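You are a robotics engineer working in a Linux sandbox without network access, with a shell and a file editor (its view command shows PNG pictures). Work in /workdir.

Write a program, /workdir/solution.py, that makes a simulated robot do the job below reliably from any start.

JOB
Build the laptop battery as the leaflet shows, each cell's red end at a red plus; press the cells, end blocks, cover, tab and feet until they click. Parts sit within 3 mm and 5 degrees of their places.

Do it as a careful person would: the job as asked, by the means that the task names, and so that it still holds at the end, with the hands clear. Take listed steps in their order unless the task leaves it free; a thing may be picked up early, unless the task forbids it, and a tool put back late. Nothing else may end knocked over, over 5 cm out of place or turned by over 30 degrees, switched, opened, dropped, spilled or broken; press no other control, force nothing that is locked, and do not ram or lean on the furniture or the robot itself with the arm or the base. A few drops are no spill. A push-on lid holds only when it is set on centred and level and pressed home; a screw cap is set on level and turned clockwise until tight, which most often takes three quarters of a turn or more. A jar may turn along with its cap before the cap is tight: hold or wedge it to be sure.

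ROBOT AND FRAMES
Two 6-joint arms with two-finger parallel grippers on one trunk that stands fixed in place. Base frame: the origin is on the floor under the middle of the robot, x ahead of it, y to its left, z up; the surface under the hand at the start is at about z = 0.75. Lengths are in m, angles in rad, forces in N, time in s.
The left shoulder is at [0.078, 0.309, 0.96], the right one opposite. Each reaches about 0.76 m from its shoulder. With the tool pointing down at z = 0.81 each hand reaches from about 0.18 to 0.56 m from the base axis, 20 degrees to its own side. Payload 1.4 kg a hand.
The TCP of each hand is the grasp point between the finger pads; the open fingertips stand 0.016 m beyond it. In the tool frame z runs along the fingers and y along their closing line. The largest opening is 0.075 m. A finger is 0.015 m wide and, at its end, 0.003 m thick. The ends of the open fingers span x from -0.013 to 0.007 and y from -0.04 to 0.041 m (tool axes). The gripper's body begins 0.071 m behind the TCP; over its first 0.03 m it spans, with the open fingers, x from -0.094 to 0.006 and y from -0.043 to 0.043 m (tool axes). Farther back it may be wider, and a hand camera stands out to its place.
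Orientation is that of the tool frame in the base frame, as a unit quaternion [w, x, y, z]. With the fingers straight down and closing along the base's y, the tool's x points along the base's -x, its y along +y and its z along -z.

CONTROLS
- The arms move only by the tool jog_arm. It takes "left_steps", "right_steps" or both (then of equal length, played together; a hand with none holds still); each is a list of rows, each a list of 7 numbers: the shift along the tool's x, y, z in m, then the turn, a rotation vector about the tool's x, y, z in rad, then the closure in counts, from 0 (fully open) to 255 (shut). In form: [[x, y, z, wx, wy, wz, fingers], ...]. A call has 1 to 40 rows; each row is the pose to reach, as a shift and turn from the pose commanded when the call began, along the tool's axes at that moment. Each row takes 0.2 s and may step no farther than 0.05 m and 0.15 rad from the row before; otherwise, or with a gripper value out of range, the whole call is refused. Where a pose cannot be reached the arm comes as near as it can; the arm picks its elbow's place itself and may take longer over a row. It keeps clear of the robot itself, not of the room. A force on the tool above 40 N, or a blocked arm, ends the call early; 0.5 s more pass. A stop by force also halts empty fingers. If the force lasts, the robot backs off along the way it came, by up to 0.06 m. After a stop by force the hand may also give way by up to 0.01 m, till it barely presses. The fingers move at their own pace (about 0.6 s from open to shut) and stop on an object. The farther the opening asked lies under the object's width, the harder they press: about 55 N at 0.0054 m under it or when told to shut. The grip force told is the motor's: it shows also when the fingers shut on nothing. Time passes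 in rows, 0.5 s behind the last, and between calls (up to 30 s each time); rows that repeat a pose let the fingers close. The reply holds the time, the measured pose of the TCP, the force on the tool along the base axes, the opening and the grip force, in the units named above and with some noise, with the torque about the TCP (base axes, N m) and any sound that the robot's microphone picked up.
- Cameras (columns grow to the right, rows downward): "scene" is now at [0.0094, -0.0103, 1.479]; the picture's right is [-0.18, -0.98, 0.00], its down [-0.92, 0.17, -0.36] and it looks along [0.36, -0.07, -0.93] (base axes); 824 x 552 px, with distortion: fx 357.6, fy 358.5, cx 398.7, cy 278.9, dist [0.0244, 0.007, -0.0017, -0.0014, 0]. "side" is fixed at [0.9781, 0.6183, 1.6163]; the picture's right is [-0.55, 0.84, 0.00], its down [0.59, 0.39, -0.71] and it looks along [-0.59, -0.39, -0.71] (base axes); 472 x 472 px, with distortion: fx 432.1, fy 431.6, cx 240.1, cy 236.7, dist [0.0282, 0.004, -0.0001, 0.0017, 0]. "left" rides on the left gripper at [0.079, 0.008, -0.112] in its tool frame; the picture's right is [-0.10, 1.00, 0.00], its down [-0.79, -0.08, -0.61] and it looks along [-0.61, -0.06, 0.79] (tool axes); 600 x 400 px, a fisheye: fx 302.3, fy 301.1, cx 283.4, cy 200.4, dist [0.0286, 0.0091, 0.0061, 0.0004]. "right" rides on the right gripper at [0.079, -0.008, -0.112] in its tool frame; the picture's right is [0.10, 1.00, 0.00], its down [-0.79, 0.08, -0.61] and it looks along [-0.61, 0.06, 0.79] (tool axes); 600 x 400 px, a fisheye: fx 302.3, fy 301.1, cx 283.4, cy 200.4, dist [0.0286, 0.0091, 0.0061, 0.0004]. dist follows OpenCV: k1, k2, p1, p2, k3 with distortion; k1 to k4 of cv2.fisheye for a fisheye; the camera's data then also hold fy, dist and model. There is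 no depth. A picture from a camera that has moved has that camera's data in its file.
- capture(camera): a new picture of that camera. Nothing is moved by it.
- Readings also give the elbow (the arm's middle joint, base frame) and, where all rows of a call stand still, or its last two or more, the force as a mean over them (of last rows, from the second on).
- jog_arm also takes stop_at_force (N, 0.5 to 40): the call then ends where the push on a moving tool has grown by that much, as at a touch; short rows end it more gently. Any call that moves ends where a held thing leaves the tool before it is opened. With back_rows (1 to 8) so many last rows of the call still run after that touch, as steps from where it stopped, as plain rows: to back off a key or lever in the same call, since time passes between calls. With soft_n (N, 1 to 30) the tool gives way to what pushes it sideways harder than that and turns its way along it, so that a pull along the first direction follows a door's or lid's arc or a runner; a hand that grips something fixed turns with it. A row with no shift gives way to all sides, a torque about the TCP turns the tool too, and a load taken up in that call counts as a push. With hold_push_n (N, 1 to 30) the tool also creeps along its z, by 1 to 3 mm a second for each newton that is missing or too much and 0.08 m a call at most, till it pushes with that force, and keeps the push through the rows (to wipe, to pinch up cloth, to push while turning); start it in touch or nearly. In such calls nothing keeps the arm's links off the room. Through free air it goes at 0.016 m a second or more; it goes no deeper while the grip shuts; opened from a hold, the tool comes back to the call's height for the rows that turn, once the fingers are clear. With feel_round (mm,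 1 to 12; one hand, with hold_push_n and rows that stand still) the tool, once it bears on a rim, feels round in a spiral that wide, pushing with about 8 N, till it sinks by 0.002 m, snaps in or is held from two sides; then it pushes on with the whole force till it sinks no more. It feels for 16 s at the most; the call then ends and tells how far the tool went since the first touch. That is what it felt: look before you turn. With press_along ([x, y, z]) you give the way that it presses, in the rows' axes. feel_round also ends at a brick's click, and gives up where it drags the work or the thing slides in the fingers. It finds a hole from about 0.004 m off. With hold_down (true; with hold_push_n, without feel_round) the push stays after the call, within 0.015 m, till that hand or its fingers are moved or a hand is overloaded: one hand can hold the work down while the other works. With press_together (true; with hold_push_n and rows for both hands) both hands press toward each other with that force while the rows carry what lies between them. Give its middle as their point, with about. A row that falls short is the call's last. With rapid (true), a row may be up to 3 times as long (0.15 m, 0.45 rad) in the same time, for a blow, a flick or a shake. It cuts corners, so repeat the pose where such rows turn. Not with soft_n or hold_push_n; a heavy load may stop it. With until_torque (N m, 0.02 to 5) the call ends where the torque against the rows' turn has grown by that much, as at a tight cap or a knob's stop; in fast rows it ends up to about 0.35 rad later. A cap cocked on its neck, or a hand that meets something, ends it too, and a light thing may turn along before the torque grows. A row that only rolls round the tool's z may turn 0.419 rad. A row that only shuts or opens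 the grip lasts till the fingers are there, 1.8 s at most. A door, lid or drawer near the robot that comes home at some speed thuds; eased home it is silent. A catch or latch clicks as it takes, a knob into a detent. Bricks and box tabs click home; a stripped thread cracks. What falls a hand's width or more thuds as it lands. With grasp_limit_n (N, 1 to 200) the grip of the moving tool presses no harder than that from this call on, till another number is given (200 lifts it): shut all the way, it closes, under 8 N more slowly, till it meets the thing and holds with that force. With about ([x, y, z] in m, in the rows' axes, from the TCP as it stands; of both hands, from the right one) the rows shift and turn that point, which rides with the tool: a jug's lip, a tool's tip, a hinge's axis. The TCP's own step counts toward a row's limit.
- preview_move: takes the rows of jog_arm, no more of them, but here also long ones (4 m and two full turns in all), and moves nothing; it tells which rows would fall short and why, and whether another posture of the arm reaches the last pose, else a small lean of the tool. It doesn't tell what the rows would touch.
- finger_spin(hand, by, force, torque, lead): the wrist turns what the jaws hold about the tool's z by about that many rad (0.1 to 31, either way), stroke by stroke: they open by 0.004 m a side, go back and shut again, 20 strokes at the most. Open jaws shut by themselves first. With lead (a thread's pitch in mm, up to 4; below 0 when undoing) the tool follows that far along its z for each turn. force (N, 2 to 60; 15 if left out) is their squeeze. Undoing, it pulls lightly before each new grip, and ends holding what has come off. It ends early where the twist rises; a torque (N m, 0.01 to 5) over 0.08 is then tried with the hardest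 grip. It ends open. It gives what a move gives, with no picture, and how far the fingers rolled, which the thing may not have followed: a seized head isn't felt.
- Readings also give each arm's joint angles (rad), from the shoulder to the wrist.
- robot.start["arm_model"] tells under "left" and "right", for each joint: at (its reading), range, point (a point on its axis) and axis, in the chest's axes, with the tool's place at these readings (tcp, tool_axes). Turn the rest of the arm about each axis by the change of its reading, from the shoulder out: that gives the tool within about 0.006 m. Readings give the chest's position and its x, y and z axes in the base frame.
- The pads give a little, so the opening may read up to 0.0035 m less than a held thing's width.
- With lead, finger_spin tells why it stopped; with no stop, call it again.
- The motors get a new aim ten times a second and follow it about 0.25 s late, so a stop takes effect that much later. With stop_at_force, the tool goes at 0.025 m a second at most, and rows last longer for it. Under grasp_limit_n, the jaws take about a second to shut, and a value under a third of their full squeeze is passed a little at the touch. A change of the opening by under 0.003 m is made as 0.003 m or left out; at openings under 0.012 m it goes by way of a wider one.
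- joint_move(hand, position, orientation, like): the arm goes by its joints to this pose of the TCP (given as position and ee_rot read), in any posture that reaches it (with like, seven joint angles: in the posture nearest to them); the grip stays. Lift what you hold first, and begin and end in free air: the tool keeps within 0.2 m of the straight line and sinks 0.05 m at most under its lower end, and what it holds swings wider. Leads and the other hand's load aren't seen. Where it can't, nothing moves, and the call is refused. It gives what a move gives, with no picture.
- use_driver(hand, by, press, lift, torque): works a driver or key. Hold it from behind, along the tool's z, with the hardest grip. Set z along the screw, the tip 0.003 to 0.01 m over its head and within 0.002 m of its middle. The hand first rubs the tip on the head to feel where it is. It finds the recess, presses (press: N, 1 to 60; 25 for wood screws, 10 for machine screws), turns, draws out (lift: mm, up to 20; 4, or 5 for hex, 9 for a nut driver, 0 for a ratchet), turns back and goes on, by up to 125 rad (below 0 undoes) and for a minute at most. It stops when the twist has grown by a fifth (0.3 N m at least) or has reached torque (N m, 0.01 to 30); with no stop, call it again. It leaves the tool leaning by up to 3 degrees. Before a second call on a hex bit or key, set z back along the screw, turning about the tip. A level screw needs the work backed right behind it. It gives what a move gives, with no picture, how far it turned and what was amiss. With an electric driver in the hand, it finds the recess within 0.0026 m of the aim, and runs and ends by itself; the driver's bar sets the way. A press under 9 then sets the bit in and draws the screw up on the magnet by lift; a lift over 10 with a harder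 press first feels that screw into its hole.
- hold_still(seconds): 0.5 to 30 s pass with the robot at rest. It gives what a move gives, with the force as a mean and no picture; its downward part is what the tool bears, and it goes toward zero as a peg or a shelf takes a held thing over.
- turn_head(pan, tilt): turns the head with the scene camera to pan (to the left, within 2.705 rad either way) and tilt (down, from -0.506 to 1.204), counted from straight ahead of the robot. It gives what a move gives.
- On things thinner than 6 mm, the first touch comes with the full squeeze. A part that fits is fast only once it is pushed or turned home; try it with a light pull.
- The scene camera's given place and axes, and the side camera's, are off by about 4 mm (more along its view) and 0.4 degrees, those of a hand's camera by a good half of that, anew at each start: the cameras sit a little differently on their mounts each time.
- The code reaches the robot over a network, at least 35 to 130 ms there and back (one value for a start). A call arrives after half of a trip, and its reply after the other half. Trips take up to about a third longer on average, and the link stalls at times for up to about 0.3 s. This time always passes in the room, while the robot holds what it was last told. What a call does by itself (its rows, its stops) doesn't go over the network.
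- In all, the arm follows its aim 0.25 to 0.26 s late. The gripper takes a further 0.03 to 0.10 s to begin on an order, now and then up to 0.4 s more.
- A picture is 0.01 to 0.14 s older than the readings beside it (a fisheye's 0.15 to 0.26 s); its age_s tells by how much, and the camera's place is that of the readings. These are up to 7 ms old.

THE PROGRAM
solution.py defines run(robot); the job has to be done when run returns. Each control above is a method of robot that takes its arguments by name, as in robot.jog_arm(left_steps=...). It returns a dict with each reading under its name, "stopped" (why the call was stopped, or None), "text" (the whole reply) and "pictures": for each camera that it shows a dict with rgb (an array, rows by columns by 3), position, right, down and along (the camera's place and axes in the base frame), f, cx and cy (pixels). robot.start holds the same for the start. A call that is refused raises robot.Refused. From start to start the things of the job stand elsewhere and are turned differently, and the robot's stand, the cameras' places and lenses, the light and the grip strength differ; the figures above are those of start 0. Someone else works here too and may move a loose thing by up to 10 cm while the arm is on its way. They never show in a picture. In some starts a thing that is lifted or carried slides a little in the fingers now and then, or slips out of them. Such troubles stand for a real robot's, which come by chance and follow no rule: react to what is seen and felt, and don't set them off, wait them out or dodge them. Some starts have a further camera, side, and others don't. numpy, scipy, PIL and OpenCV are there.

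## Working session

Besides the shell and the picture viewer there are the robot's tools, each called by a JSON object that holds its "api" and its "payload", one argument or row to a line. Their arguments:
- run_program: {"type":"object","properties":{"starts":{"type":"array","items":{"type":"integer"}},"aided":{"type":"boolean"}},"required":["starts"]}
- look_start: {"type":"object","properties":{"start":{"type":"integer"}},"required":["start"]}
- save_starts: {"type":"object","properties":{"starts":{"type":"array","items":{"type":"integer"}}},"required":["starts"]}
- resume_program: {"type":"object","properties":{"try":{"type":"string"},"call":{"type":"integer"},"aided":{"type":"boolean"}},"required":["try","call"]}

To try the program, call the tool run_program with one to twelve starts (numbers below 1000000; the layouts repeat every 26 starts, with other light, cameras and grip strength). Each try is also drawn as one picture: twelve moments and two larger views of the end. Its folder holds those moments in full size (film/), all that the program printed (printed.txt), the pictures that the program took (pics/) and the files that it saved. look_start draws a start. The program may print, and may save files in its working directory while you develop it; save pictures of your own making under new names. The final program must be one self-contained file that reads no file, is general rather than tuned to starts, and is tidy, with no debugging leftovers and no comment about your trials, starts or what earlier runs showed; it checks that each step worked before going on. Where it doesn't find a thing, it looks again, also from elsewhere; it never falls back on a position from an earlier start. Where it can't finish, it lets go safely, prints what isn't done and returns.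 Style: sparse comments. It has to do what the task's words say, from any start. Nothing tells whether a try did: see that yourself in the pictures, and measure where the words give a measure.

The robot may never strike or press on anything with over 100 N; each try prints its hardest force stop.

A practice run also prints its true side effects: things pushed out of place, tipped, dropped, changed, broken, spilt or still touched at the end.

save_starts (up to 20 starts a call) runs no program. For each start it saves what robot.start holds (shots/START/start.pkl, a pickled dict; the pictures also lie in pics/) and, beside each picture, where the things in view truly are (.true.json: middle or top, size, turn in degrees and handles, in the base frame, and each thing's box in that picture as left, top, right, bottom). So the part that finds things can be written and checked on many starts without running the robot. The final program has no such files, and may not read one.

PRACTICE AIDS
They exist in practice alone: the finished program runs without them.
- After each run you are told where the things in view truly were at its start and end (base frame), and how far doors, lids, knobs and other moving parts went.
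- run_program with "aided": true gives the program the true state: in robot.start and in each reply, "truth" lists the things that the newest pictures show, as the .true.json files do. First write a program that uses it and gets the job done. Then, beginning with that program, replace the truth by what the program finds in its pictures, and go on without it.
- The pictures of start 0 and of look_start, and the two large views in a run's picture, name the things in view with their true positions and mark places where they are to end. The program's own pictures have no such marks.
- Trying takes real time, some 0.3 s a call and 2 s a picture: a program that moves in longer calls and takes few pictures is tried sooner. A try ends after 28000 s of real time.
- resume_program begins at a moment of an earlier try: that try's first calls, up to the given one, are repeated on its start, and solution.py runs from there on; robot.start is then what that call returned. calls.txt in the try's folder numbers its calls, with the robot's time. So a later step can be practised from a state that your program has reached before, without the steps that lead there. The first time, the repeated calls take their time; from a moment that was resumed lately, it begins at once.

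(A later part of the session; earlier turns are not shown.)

```bash
cd /workdir && cat src/60_arm.py && cat dev/trial.py
```

```text
# ---------------------------------------------------------------- the arms

STIFFNESS = np.array([80.0, 80, 80, 10, 10, 10])
DRAG, DRAG_PER_LOAD = np.array([7, 8, 7, 10, 11.5, 12.5]) / 1000, np.array([0, 1.8, 1.3, 6, 6, 0]) / 1000
DROOP, LATE_ROWS = np.array([0, 4.5, 3.5, -1, 0, 0]) / 1000, np.array([0, 0, 0, 0.6, 0.6, 0.6])
OPEN, PAD_GIVE, GOOD_FIT = 75.0, 0.7, 0.3


class Trouble(Exception):
    """A step did not go as planned."""


def weight_torques(chain, q):
    T, points, axes = chain.frames(q)
    middles = np.array([points[0], points[1:3].mean(0), points[2:4].mean(0), points[3:5].mean(0),
                        *apply(T, [(-44, 0, -140), (-25, 0, -88)])])
    weights = np.array([0, 1.3, 1.0, 0.45, 0.35, 0.58]) * 9.81e-3
    moments = np.array([weights[j:] @ (middles[j:] - points[j]) for j in range(6)])
    return moments[:, 0] * axes[:, 1] - moments[:, 1] * axes[:, 0]


def lever(start, end):
    """Turns a step of a rigid thing at one point into its step at another."""
    L = np.eye(6)
    L[:3, 3:] = np.cross(end - start, np.eye(3))
    return L


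def way_out(T):
    """The direction nearest to straight up in which open fingers slide off a part."""
    closing = T[..., :3, 1]
    return unit(EZ - closing * closing[..., 2:])


def strain(q):
    """How awkward a posture is: a stretched arm aims badly. Infinite where it is out of range."""
    room = np.minimum(q - JOINT_LOW, JOINT_HIGH - q)
    cost = 6 * np.maximum(1.1 - q[..., 2], 0) ** 2 + np.sum(np.maximum(0.4 - room, 0), -1)
    return np.where(np.all(room > (0.1, 0.1, 0.22, 0.1, 0.1, 0.1), -1), cost, np.inf)


class Calibration:
    """A Kalman filter for how the true tool pose follows from the joint readings.

    Its rows of six: the arm's stand, joint zeros, sag, backlash, the tool's seat, and two passing errors.
    """
    PRIOR = np.array([[11, 11, 4, 0.008, 0.008, 0.01], [0.016, 0.016, 0.016, 0.035, 0.035, 0.055],
                      [0, 0.0004, 0.001, 0.003, 0.003, 0], [0.001, 0, 0, 0.0015, 0.0015, 0.0015],
                      [0.6, 0.4, 0.6, 0.004, 0.004, 0.004]])
    PASSING = np.array([[0.002, 0.001, 0.001, 0.002, 0.002, 0.004], [0.4, 0.4, 0.4, 0.001, 0.001, 0.001]])

    def __init__(self, chain, bench_pose):
        self.chain, self.stand = chain, inv(bench_pose) @ pose(chain.root)
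        self.x = np.zeros((7, 6))
        self.x[2:4] = np.array([[0, 0.8, 0.5, 9, 3, 0], [2, 0, 0, 1, 1, 3]]) / 1000
        self.P = np.diag(np.vstack([self.PRIOR, self.PASSING]).ravel() ** 2)

    @property
    def base(self):
        return nudged(self.stand, self.x[0]) @ pose(-self.chain.root)

    @property
    def seat(self):
        return nudged(np.eye(4), self.x[4] + self.x[6])

    def factors(self, q, heading):
        load = weight_torques(self.chain, q)
        return np.array([np.ones(6), load, np.tanh(load / 0.03 - 2 * heading), np.zeros(6), np.ones(6)])

    def bend(self, q, heading):
        return np.sum(self.x[1:6] * self.factors(q, heading), 0)

    def tool(self, q, heading):
        return self.base @ self.chain.forward(q + self.bend(q, heading)) @ self.seat

    def rough_joints(self, T):
        return self.chain.inverse(inv(self.base) @ T @ inv(self.seat)) - self.x[1]

    def joints(self, T, heading):
        q = self.rough_joints(T)
        return q + self.x[1] - self.bend(q, heading) if np.all(np.isfinite(q)) else q

    def sensitivity(self, q, heading):
        T = self.tool(q, heading)
        by_joint = np.kron(np.eye(2), self.stand[:3, :3]) @ self.chain.jacobian(q + self.x[1])
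        blocks = [lever(self.stand[:3, 3], T[:3, 3])] + [by_joint * f for f in self.factors(q, heading)]
        blocks[4] = np.kron(np.eye(2), T[:3, :3])
        return np.hstack(blocks + [blocks[4]])

    def restart(self, q, heading, T):
        """Gives up its certainty and jumps to the tool's pose as seen."""
        P, H = np.diag(np.vstack([self.PRIOR, self.PASSING]).ravel() ** 2), self.sensitivity(q, heading)
        gain = P @ H.T @ np.linalg.inv(H @ P @ H.T + spread(1.5, 0.5))
        for _ in range(2):
            self.x += (gain @ offset(T, self.tool(q, heading))).reshape(-1, 6)
        self.P = P - gain @ H @ P

    def fade(self, keep, size=1.0):
        """Lets the passing errors decay to this share, and allows for new ones."""
        scale = np.r_[np.ones(30), np.full(12, keep)]
        self.x[5:] *= keep
        self.P = self.P * np.outer(scale, scale)
        self.P += np.diag(np.r_[self.PRIOR.ravel() * 0.02, self.PASSING.ravel() * size] ** 2) * (1 - keep ** 2)


class Arm:
    """Moves one hand in the work frame, leading each joint by what its friction holds back."""

    def __init__(self, robot, side):
        self.robot, self.side, self.chain = robot, side, Chain(side)
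        self.calibration, self.heard = None, []
        self.heading, self.trim = np.zeros(6), np.zeros((3, 6))
        self.take(robot.start)
        self.command, self.in_step, self.seen_at = self.q, False, self.q
        self.opening, self.load, self.hold, self.parked = OPEN, None, None, True
        self.parking = self.chain.inverse(pose((200, -430 * self.chain.sign, 960)) @ turned(EY, np.pi))
        self.ready = np.r_[0.1 * self.chain.sign, self.parking[1:]]
        self.mount = inv(self.read_pose) @ told_pose(robot.start["pictures"][side])

    def take(self, reply):
        w, x, y, z = reply[self.side + "_ee_rot"]
        self.read_pose = pose(np.array(reply[self.side + "_position"]) * 1000, Rotation.from_quat([x, y, z, w]).as_matrix())
        q = self.chain.joints(reply[self.side + "_joint angles"])
        J = self.chain.jacobian(q)[:3]
        miss = self.read_pose[:3, 3] - self.chain.forward(q)[:3, 3]
        self.q = q + J.T @ np.linalg.solve(J @ J.T + 1e4 * np.eye(3), miss)
        self.width = reply[self.side + "_grip_width"] * 1000
        self.force = np.array(reply[self.side + "_ft_force"])
        self.reply = reply
        self.heard += [line for line in reply.get("text", "").splitlines() if line.startswith("heard")]

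    @property
    def tool(self):
        return self.calibration.tool(self.q, self.heading)

    def joints_for(self, T, heading=None):
        q = self.calibration.joints(T, self.heading if heading is None else heading)
        if not np.all((q > JOINT_LOW) & (q < JOINT_HIGH)):
            raise Trouble(f"the {self.side} hand cannot reach")
        return q

    def lifted(self, shift):
        """Joint angles that lift the tool by the shift or, at the end of its reach, by the shoulder alone."""
        try:
            return self.joints_for(pose(shift) @ self.tool)
        except Trouble:
            return self.q - np.eye(6)[1] * norm(shift) / 500

    def strain_at(self, T):
        room = self.chain.room(inv(self.calibration.base) @ T)
        return np.where(room > 0, strain(self.calibration.rough_joints(T)) + (np.maximum(25 - room, 0) / 10) ** 3, np.inf)

    def pointing(self, point, in_tool, twist=0.0, lean=0.0, facing=None):
        """The pose that puts a point of the tool on a point, leaning out little more than asked, and its cost."""
        x, y, _ = point - self.calibration.stand[:3, 3] if facing is None else facing
        leans = np.arange(lean, 49, 2) * DEG
        poses = np.array([pose(point, EZ * np.arctan2(y, x)) @ turned(EY, np.pi - a) for a in leans])
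        poses = poses @ turned(EZ, twist * DEG) @ pose(-np.array(in_tool))
        costs = self.strain_at(poses) + 2 * leans
        costs[[LEAFLET.distance(apply(T, hand_outline(OPEN))).min() < 10 for T in poses]] = np.inf
        return poses[costs.argmin()], costs.min()

    def lead(self, q, heading):
        drag = DRAG + DRAG_PER_LOAD * np.abs(weight_torques(self.chain, q))
        return heading * drag - DROOP + self.trim[heading.astype(int), range(6)]

    def swing(self, q):
        """A joint move, which also makes the commanded pose known."""
        T = self.chain.forward(q)
        self.take(self.robot.joint_move(hand=self.side, position=(T[:3, 3] / 1000).tolist(),
                                        orientation=np.roll(Rotation.from_matrix(T[:3, :3]).as_quat(), 1).tolist()))
        self.command, self.in_step = q, not self.reply["stopped"]

    def send(self, commands, **options):
        """Plays joint commands, a row each, with more rows where a step is too long."""
        rows = [self.command]
        for q in np.clip(commands, JOINT_LOW, JOINT_HIGH):
            step = offset(self.chain.forward(q), self.chain.forward(rows[-1]))
            rows += list(np.linspace(rows[-1], q, 2 + int(max(norm(step[:3]) / 45, norm(step[3:]) / 0.14)))[1:])
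        for first in range(1, len(rows), 40):
            back = inv(self.chain.forward(self.command))
            steps = [offset(back @ self.chain.forward(q), np.eye(4)) / (1000, 1000, 1000, 1, 1, 1) for q in rows[first:first + 40]]
            counts = float(np.clip(255 * (1 - self.opening / OPEN), 0, 255))
            self.take(self.robot.jog_arm(**{self.side + "_steps": [[*s.tolist(), counts] for s in steps]}, **options))
            self.command = rows[first:first + 40][-1]
            if self.reply["stopped"] or "out of reach" in self.reply["text"]:
                self.command, self.in_step = self.q, False
                raise Trouble(f"the {self.side} arm stopped short: {self.reply['stopped'] or 'out of reach'}")

    def follow(self, legs, rest=2):
        """Goes through (joint readings, mm per row) legs and learns from where the last one ends."""
        commands, start, run = [], self.q, np.zeros(6)
        for end, pace in legs:
            step = offset(self.chain.forward(end), self.chain.forward(start))
            count = 1 + int(max(norm(step[:3]), 300 * norm(step[3:]), 300 * np.abs(end - start).max()) / pace)
            heading = np.where(np.abs(end - start) > 0.0015, np.sign(end - start), self.heading)
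            run, self.heading = run * (heading == self.heading) + np.abs(end - start), heading
            commands += list(np.linspace(start + self.lead(start, heading), end + self.lead(end, heading), count + 1)[1:])
            start = end
        self.send(commands + commands[-1:] * rest)
        if rest > 1 and np.abs(start - self.q).max() > 0.06:
            self.command, self.in_step = self.q, False
            raise Trouble(f"the {self.side} arm did not arrive")
        if rest > 1 and pace < 10:
            self.trim[self.heading.astype(int), range(6)] += 0.25 * np.clip(start - self.q, -0.01, 0.01) * (run > 0.012)

    def go(self, T, pace=40.0, rest=2):
        """A joint-space move that eases in over its last stretch."""
        end = self.joints_for(T)
        way = max(norm(T[:3, 3] - self.tool[:3, 3]), 300 * np.abs(end - self.q).max(), 1)
        legs = [(end + (self.q - end) * left / way, min(pace, fast)) for left, fast in ((32, 40), (12, 20)) if way > left + 3]
        self.follow(legs + [(end, min(pace, 4.5))], rest)

    def land(self, T):
        """Comes down to a pose, again if the joints stick too far from it."""
        for slack in (1.3, 1.6, 2.0, 3.0):
            self.go(T, 5)
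            miss = offset(self.tool, T)
            note("landed", miss)
            if abs(miss[2]) < slack and norm(miss[:2]) < slack + 1:
                return
            self.back_off(12)
        raise Trouble(f"something is in the way of the {self.side} hand")

    def lowest(self, T):
        return apply(T, self.outline)[:, 2].min()

    @property
    def outline(self):
        held = [apply(self.hold, self.load.kind.hull.corners)] if self.load else []
        return np.vstack([hand_outline(max(self.width, self.opening)), *held])

    @property
    def held_solids(self):
        return moved(self.load.model, self.tool @ self.hold) if self.load else []

    def cruise(self, end, height):
        """Rises to the height and swings to the joint angles, over what is low and round the leaflet."""
        if self.lowest(self.tool) < height - 6:
            self.follow([(self.lifted(EZ * (height - self.lowest(self.tool))), 20)], rest=0)
        outline, path = self.outline, np.linspace(self.q, end, 3 + int(np.abs(end - self.q).max() / 0.11))[1:-1]
        for q in path:
            for _ in range(50):
                points = apply(self.calibration.tool(q, self.heading), outline)
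                if LEAFLET.distance(points).min() < 30:
                    q[0] -= 0.01
                elif points[:, 2].min() < height - 3 or min(clearance(points, LAPTOPS), self.chain.room(self.chain.forward(q))) < 14:
                    q[1] -= 0.01
                else:
                    break
        self.follow([(q, 42) for q in path] + [(end, 15)])

    def bear(self, legs, point):
        """Goes through (pose, force, rows) legs, bearing with that force on what a point of the tool touches."""
        commands, last = [], self.q
        for T, force, rows in legs:
            q = self.joints_for(T)
            heading = np.where(np.abs(q - last) > 0.002, np.sign(q - last), 0.0)
            heading[1] = 1
            torques = force @ lever(T[:3, 3], apply(T, point))[:3] @ self.calibration.sensitivity(q, heading)[:, 6:12] / 1000
            start = commands[-1] if commands else self.q + self.lead(q, heading)
            end = q + self.lead(q, heading) + (1 / STIFFNESS + self.calibration.x[2]) * torques
            commands += [*np.linspace(start, end, rows + 1)[1:-1] + (q - last) / rows * LATE_ROWS, end]
            last, self.heading = q, np.where(heading != 0, heading, self.heading)
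        self.send(commands)

    def back_off(self, distance=25.0):
        self.follow([(self.lifted(distance * way_out(self.tool)), 12)], rest=1)

    def regain_step(self):
        """After a stop the commanded pose is unknown: rises into free air and sets it anew."""
        for attempt in range(4):
            if self.in_step:
                return
            with contextlib.suppress(Trouble):
                if self.lowest(self.tool) < 50:
                    self.send([self.lifted(30 * EZ)] * 2)
            with contextlib.suppress(self.robot.Refused):
                self.swing(self.q + (self.parking - self.q) * attempt / 3)

    def grip(self, opening, **options):
        self.opening = opening
        self.send([self.command] * 2, **options)

    def picture(self):
        view = View(self.robot.capture(camera=self.side)["pictures"][self.side], self.mount)
        view.hide(hand_solids(self.width)[:5], 3)
        self.calibration.fade(0.9 * np.exp(-norm(self.q - self.seen_at) / 0.3))
        self.seen_at, view.T = self.q, self.tool @ self.mount
        return view

    def fit_mount(self, view):
        """Finds where the camera sits from the outline of the fingers."""
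        bare = copy.copy(view)
        bare.T, bare.hidden = self.mount, np.zeros_like(view.hidden)
        backdrop = box(both(2000), both(2000), (300, 310), MAT)
        fit = align(bare, finger_solids(self.width), np.eye(4), spread(1.5, 0.2), [backdrop], 2.5)
        return inv(fit.T) @ self.mount

    def relocate(self, view, bench, battery, others):
        """Seeks the camera's pose far and wide, and starts the calibration anew if one fits clearly better."""
        trial, fits = copy.copy(view), []
        for cov in (spread(0.7, 0.2), spread(11, 3), spread(8, 2), spread(5, 1)):
            pivot = pose(apply(trial.T, 120 * EZ))
            fits.append(align(trial, moved(bench + battery, inv(pivot)), pivot, cov, others, 4.0))
            trial.T = pivot @ inv(fits[-1].T) @ trial.T
        if fits[-1].count > (300 if fits[0].score < 0.35 else 700) and fits[-1].score > max(1.25 * fits[0].score, 0.42):
            before, after = (align(seen, bench, np.eye(4), spread(1, 0.3), battery + others, 4.0) for seen in (view, trial))
            note("RELOCATE", *(f"{f.score:.2f}/{f.count}" for f in (fits[0], fits[-1], before, after)), offset(trial.T @ inv(self.mount), self.tool))
            if after.score > before.score or before.count < 40:  # else it is the shell that has moved
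                self.calibration.restart(self.q, self.heading, trial.T @ inv(self.mount))
                view.T = self.tool @ self.mount

    def register(self, view, body, others):
        """Fits a body to the picture and shares the correction between the body and the calibration."""
        filter_ = self.calibration
        H = lever(self.tool[:3, 3], body.T[:3, 3]) @ filter_.sensitivity(self.q, self.heading)
        S = H @ filter_.P @ H.T + body.cov + spread(0.12, 0.04)
        fit = align(view, body.model, body.T, S, others, 4.0)
        if fit.score > GOOD_FIT:
            gain = np.linalg.inv(S)
            pull, learnt = gain @ offset(fit.T, body.T), gain @ (S - fit.cov) @ gain
            filter_.x -= (filter_.P @ H.T @ pull).reshape(-1, 6)
            filter_.P -= filter_.P @ H.T @ learnt @ H @ filter_.P
            body.T, body.cov = nudged(body.T, body.cov @ pull), body.cov - body.cov @ learnt @ body.cov
            view.T = self.tool @ self.mount
        self.last_fit = fit  # dbg


_old=Arm.bear
def _new(self, legs, point):
    commands, last, start = [], self.q, self.q
    for T, force, rows in legs:
        q = self.joints_for(T)
        torques = force @ lever(T[:3, 3], apply(T, point))[:3] @ self.calibration.sensitivity(q, self.heading)[:, 6:12] / 1000
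        end = q + (1 / STIFFNESS + self.calibration.x[2]) * torques
        self.heading = np.where(np.abs(end - start) > 0.002, np.sign(end - start), self.heading)
        if _V.get('sh',1): self.heading[1] = 1
        path = np.linspace(start, end, rows + 1)[1:] + self.lead(q, self.heading)
        commands += [*path[:-1] + (q - last) / rows * LATE_ROWS, path[-1]]
        last, start = q, end
    self.send(commands)
_V={}
Arm.bear=lambda self,legs,point:(_new if _V.get('new') else _old)(self,legs,point)
_insert=Job.insert
def _ins(self,arm,seat,target):
    global _V
    battery=self.scene.battery; self.forget_sounds()
    for name,V in _VARS.get(seat.kind.name,[]):
        s=copy.copy(seat); s.__dict__.update(V)
        self.bring(arm,battery.T@target)
        _V=V; self.signs=f"<{name}> [1 1]"
        try: self.ease_in(arm,s,battery.T@target,np.array(V.get('sg',(1,1))))
        except Trouble as e:
            _V={}; note('skip',name,e)
            if arm.in_step: continue
            raise
        _V={}; self.went_in(arm,seat,target)
        if self.clicked: return self.let_go(arm,9)
        arm.back_off(15)
    return _insert(self,arm,seat,target)
Job.insert=_ins
```

```bash
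cd /workdir && cat src/40_world.py && cat tmp/vars.py && cat dev/ed.py dev/build.py
```

```text
# ---------------------------------------------------------------- the bench and the kit

MAT, BROWN, WOOD, PINK = (98, 128, 154), (90, 65, 35), (150, 135, 100), (175, 145, 150)
DARK, SLATE, GREY, METAL, CREAM = (42, 42, 42), (70, 70, 73), (156, 155, 158), (150, 145, 135), (228, 222, 212)
RED, MAROON, ORANGE, YELLOW = (195, 60, 52), (156, 68, 66), (224, 113, 66), (232, 198, 70)
GREEN, BLUE, GOLD = (88, 168, 96), (70, 110, 180), (135, 130, 140)
MAT_HEIGHT, TABLE, FLOOR = 760.0, -10.0, 3.0
MAT_X, MAT_Y, TABLE_RIGHT, TABLE_FRONT = (-320.0, 320.0), (-145.0, 65.0), 417.6, -184.7
OUTWARD, MAT_EDGES = np.array([-EX, EX, -EY, EY]), np.abs([*MAT_X, *MAT_Y])
SHELL_HALF = np.array([134.2, 29.5])
BAYS = [(x, y) for y in (17.3, -17.3) for x in (-69.0, 0.0, 69.0)]
RAILS = list(itertools.product((-182.3, -278.45), (-97.8, -39.9, 18)))
COVER_HEIGHT, COVER_RAISE = 13.15, 10.8
CLIPS = [(-82.3, 0.0, 8.8, 13.75), (82.3, 0.0, 8.8, 13.75), (0.0, 13.1, 13.8, 7.7)]
SIDES = list(itertools.product((1, -1), repeat=2))


def decal(x, y, z, colour):
    return box(x, y, (z, z + 0.1), colour)


def bench_solids():
    on_mat = pose((0, np.mean(MAT_Y), 0))
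    solids = [box((-900, TABLE_RIGHT), (TABLE_FRONT, 600), (-40, TABLE), WOOD)]
    solids += [rounded_box(320, 105, z, 1.5, colour).moved(on_mat) for z, colour in (((TABLE, -0.5), BROWN), ((-0.5, 0), MAT))]
    for s, t in SIDES:
        solids += [box((s * 135.7, s * 141), (t * 13.9, t * 36.2), (0, 5.9), CREAM),
                   box((s * 118.7, s * 135.7), (t * 31, t * 36.2), (0, 5.9), CREAM)]
    for (x, y), s in itertools.product(RAILS, (-8.1, 8.1)):
        solids.append(box(both(22, x), both(1.85, y + s), (0, 2.45), PINK))
    return solids


LEAFLET = Solid([(-350, -24, TABLE), (-418, 175, TABLE), (-800, -185, TABLE), (-860, 30, TABLE),
                 (-400, 110, 260), (-425, 175, 260), (-840, -40, 260), (-860, 30, 260)], None)
LAPTOPS = [box((-410, -48), (93, 600), (TABLE, 22)), box((-60, 335), (98, 600), (TABLE, 18)), box((10, 140), (190, 600), (0, 90))]
PAPER = box((-70, TABLE_RIGHT), (77, 600), (-20, TABLE + 0.2))
CLUTTER = LAPTOPS + [LEAFLET, PAPER]
PLATFORM = box((-75, 156), both(410), (860, 895))


def shell_solids():
    solids = [box(both(134.2), both(29.5), (0, FLOOR), SLATE)]
    for s in (1, -1):
        solids += [box(both(134.2), (s * 26.8, s * 29.5), (FLOOR, 10.5), SLATE),
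                   box((s * 130.7, s * 134.2), both(26.8), (FLOOR, 10.5), SLATE),
                   box((s * 125.9, s * 130.8), both(26.5), (FLOOR, 14), SLATE),
                   box(both(103.5), (s * 5.1, s * 7.75), (FLOOR, 10.9), SLATE),
                   box(both(1.45, s * 103.5), both(7.9), (FLOOR, 10.9), SLATE),
                   box((-124.1, -106.5), (s * 15.5, s * 18.2), (FLOOR, 10.3), SLATE),
                   box((106.5, 124.1), (s * 18.5, s * 21.2), (FLOOR, 10.3), SLATE)]
        solids += [box(both(1.45, x), (s * 7.9, s * 23.4), (FLOOR, 13), METAL) for x in (-103.5, -34.5, 34.5, 103.5)]
    solids += [box(both(1.55, x), both(5.1), (FLOOR, 10.9), SLATE) for x in (-92.15, 32.1, 50.85, 85.15)]
    for x, y in BAYS:
        solids += [decal(both(5.1, x + 24), both(1.3, y), FLOOR, RED), decal(both(1.3, x + 24), both(5.1, y), FLOOR, RED),
                   decal(both(5.1, x - 24), both(1.3, y), FLOOR, CREAM)]
    return solids


def cover_solids():
    top = COVER_HEIGHT / 2
    solids = [box(x, both(29.5), both(top), SLATE) for x in ((-134.3, -120.3), (-111.2, 107.95), (123.6, 134.3))]
    solids.append(decal(both(55.4), (-25.2, -2.75), top, CREAM))
    for s in (1, -1):
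        solids += [box((-120.3, -111.2), (s * 10.65, s * 29.5), both(top), SLATE),
                   box((107.95, 123.6), (s * 14.8, s * 29.5), both(top), SLATE)]
    for (s, t), (x, y, a, b) in itertools.product(SIDES, CLIPS):
        solids += [box((x + s * a, x + s * (a + 1.6)), (y + t * (b - 3.75), y + t * (b + 1.6)), (top, top + 1.9), (75, 75, 82)),
                   box((x + s * (a - 3.75), x + s * a), (y + t * b, y + t * (b + 1.6)), (top, top + 1.9), (75, 75, 82))]
    return solids


def cuboid(size, colour=None):
    return box(*(both(side / 2) for side in size), colour)


class Kind:
    """What one sort of part looks like, in a frame at its middle that is the work frame's once it is seated.

    Its marks tell its top from its underside.
    """

    def __init__(self, name, size, colour, marks=(), solids=None):
        self.name, self.size, self.colour, self.marks = name, np.array(size, float), np.array(colour, float), list(marks)
        self.hull = rod(both(size[0] / 2), size[1] / 2, colour) if name == "cell" else cuboid(size, colour)
        self.solids = self.marks + (solids or [self.hull])
        self.sample_skin(400)

    def sample_skin(self, count):
        """Spreads points over the surface, each with its normal, colour and area."""
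        sides = np.vstack([np.eye(3), -np.eye(3)])
        areas = np.tile(self.size.prod() / self.size, 2)
        outward = np.repeat(sides, np.round(count * areas / areas.sum()).astype(int), 0)
        scatter = np.outer(np.arange(len(outward)), (0.8191725, 0.6710436, 0.5497005)) % 1 - 0.5
        starts = np.where(outward == 0, scatter * self.size, outward * (self.size / 2 + 2))
        hits = [cast(self.solids, start, -side[None]) for start, side in zip(starts, outward)]
        depth, index = np.array([hit[0][0] for hit in hits]), np.array([hit[2][0] for hit in hits])
        starts, outward, depth, index = (values[index >= 0] for values in (starts, outward, depth, index))
        self.points = starts - depth[:, None] * outward
        self.normals = self.hull.normals[np.argmax(self.points @ self.hull.normals.T + self.hull.offsets, 1)]
        self.colours = np.array([self.solids[i].colour for i in index], np.float32)
        self.marked = index < len(self.marks)
        self.areas = areas.sum() / count / np.abs(self.normals).sum(1)


CELL = Kind("cell", (65, 18, 18), GREEN, solids=[rod((-32.5, 22.5), 9, GREEN), rod((22.5, 32.5), 9, RED)])
GAUGE = Kind("gauge", (20, 30, 15), CREAM, [decal(both(3), both(1.5, y), 7.5, GREEN) for y in (-7.5, -2.5, 2.5, 7.5)])
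BLOCK = Kind("block", (20, 36, 15), BLUE, [decal(both(6), both(1, 4 * k), 7.5, GOLD) for k in range(-3, 4)])
BOARD = Kind("board", (120, 9, 18), MAROON, [decal(both(7, x), both(2.5), 9, SLATE) for x in (-45, -15, 15, 45)],
             [cuboid((120, 9, 18), MAROON)] + [box(both(8, x), both(4.6), both(4), SLATE) for x in (-45, -15, 15, 45)])
CUTOUT = Kind("cutout", (30, 9, 18), YELLOW, [box(both(4), both(4.6), (3, 9.1), METAL)],
              [cuboid((30, 9, 18), YELLOW), box(both(4), both(4.6), both(3), METAL)])
COVER = Kind("cover", (268.6, 59, COVER_HEIGHT), SLATE, solids=cover_solids())
FOOT = Kind("foot", (16, 26, 11), GREY)
TAB = Kind("tab", (26, 14, 10), ORANGE)

FINGER_TIP = 15.8
FINGER_RINGS = [[(5.8, 0.1, 15.5), (5.8, 2.75, 15.5), (-6.2, 0.1, 16.1), (-6.2, 2.75, 16.1)],
                [(5.8, 0.1, -10.7), (5.8, 7.35, -10.7), (-26.8, 0.45, -10.7), (-26.8, 7.35, -10.7)],
                [(5.8, 4.0, -53.0), (5.8, 24.8, -53.0), (-59.1, 1.3, -53.0), (-59.1, 24.8, -53.0)]]
FINGERS = {s: [Solid(np.array(a + b) * (1, s, 1), DARK) for a, b in zip(FINGER_RINGS, FINGER_RINGS[1:])] for s in (1, -1)}


def finger_solids(width):
    return [solid.moved(pose((0, s * width / 2, 0))) for s in (1, -1) for solid in FINGERS[s]]


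def hand_solids(width):
    """Fingers, gripper body, motor, and camera."""
    return finger_solids(width) + [box((-94, 7), both(max(45, width / 2 + 26)), (-100, -68)),
                                   box((-76, -12), both(32), (-200, -100)), box((58, 104), both(27), (-142, -98))]


def hand_points():
    """Points along the edges of the shut hand, and the side to which each moves as it opens."""
    points, sides = [], []
    for solid, side, pitch in zip(hand_solids(0), (1, 1, -1, -1, 0, 0, 0), (3.5, 18, 3.5, 18, 14, 60, 16)):
        for a, b in solid.corners[solid.edges[solid.sharp, :2]]:
            line = np.linspace(a, b, 2 + int(norm(b - a) / pitch))
            points, sides = points + list(line), sides + [side] * len(line)
    points, first = np.unique(points, axis=0, return_index=True)
    return points, np.array(sides)[first]


HAND_POINTS, HAND_SIDES = hand_points()


def hand_outline(width):
    return HAND_POINTS + np.multiply.outer(width, HAND_SIDES / 2)[..., None] * EY


class Body:
    """Something rigid on the bench: its pose T and the covariance of that pose."""

    def __init__(self, model, T, cov):
        self.model, self.T, self.cov = model, T, cov

    @property
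    def solids(self):
        return moved(self.model, self.T)


class Part(Body):
    """A loose part, with the close-up charts that show it where it now lies.

    Its top is presumed to face up or, if it has toppled off the mat, away from the mat.
    """

    def __init__(self, kind, T):
        super().__init__(kind.solids, T, None)
        self.kind, self.charts, self.sure, self.detours, self.mishaps = kind, [], False, 0, 0
        self.top, self.presses = EZ + 0.6 * OUTWARD[np.argmax(OUTWARD @ self.place - MAT_EDGES)], 0

    @property
    def place(self):
        return self.T[:3, 3]

    @property
    def hull(self):
        return self.kind.hull.moved(self.T)


_G=[('B',dict(new=1)),('C',dict(new=1,light=(0.6,-0.5,2))),('D',dict(new=1,sg=(1,-1))),('E',dict(new=0,drag=5.5,light=(0.6,-0.5,2))),('F',dict(new=1,sh=0))]
_S=[((0,3),COVER_TOP+0.9),((2.2,0),COVER_TOP+0.9)]
_F=[('B',dict(new=1)),('C',dict(new=1,slides=_S,keep=0.3,settle=1.2)),('D',dict(new=1,slides=_S,keep=0.3,settle=1.2,sg=(-1,-1))),('E',dict(new=1,slides=[((1.4,1.4),COVER_TOP+0.9)],light=(0.8,0,2)))]
_VARS={'gauge':_G,'block':_G,'foot':_F,'tab':_F}
_ONLY=['gauge','contact','cover','left','right','tab']
def sub(f,a,b):
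    f=f if '/' in f else __import__('glob').glob(f'/workdir/src/{f}*.py')[0]
    s=open(f).read(); assert s.count(a)==1,(f,a,s.count(a)); open(f,'w').write(s.replace(a,b))
def between(f,a,b,new):
    f=f if '/' in f else __import__('glob').glob(f'/workdir/src/{f}*.py')[0]
    s=open(f).read(); assert s.count(a)==1,(f,a,s.count(a)); i=s.index(a); j=s.index(b,i+len(a)) if b else len(s); open(f,'w').write(s[:i]+new+s[j:])
import sys,glob,re
src=''.join(open(f).read().rstrip('\n')+'\n\n\n' for f in sorted(glob.glob('/workdir/src/*.py'))).rstrip('\n')+'\n'
if 'final' in sys.argv:
    src=''.join(l for l in src.splitlines(True) if not(l.strip().startswith('note(') or l.rstrip().endswith('# dbg')))
else:
    src+=open('/workdir/dev/logwrap.py').read()+'\n'+'\n'.join(sys.argv[1:])+'\n'
compile(src,'s','exec'); open('/workdir/solution.py','w').write(src); print(len(src.splitlines()),'lines')
```

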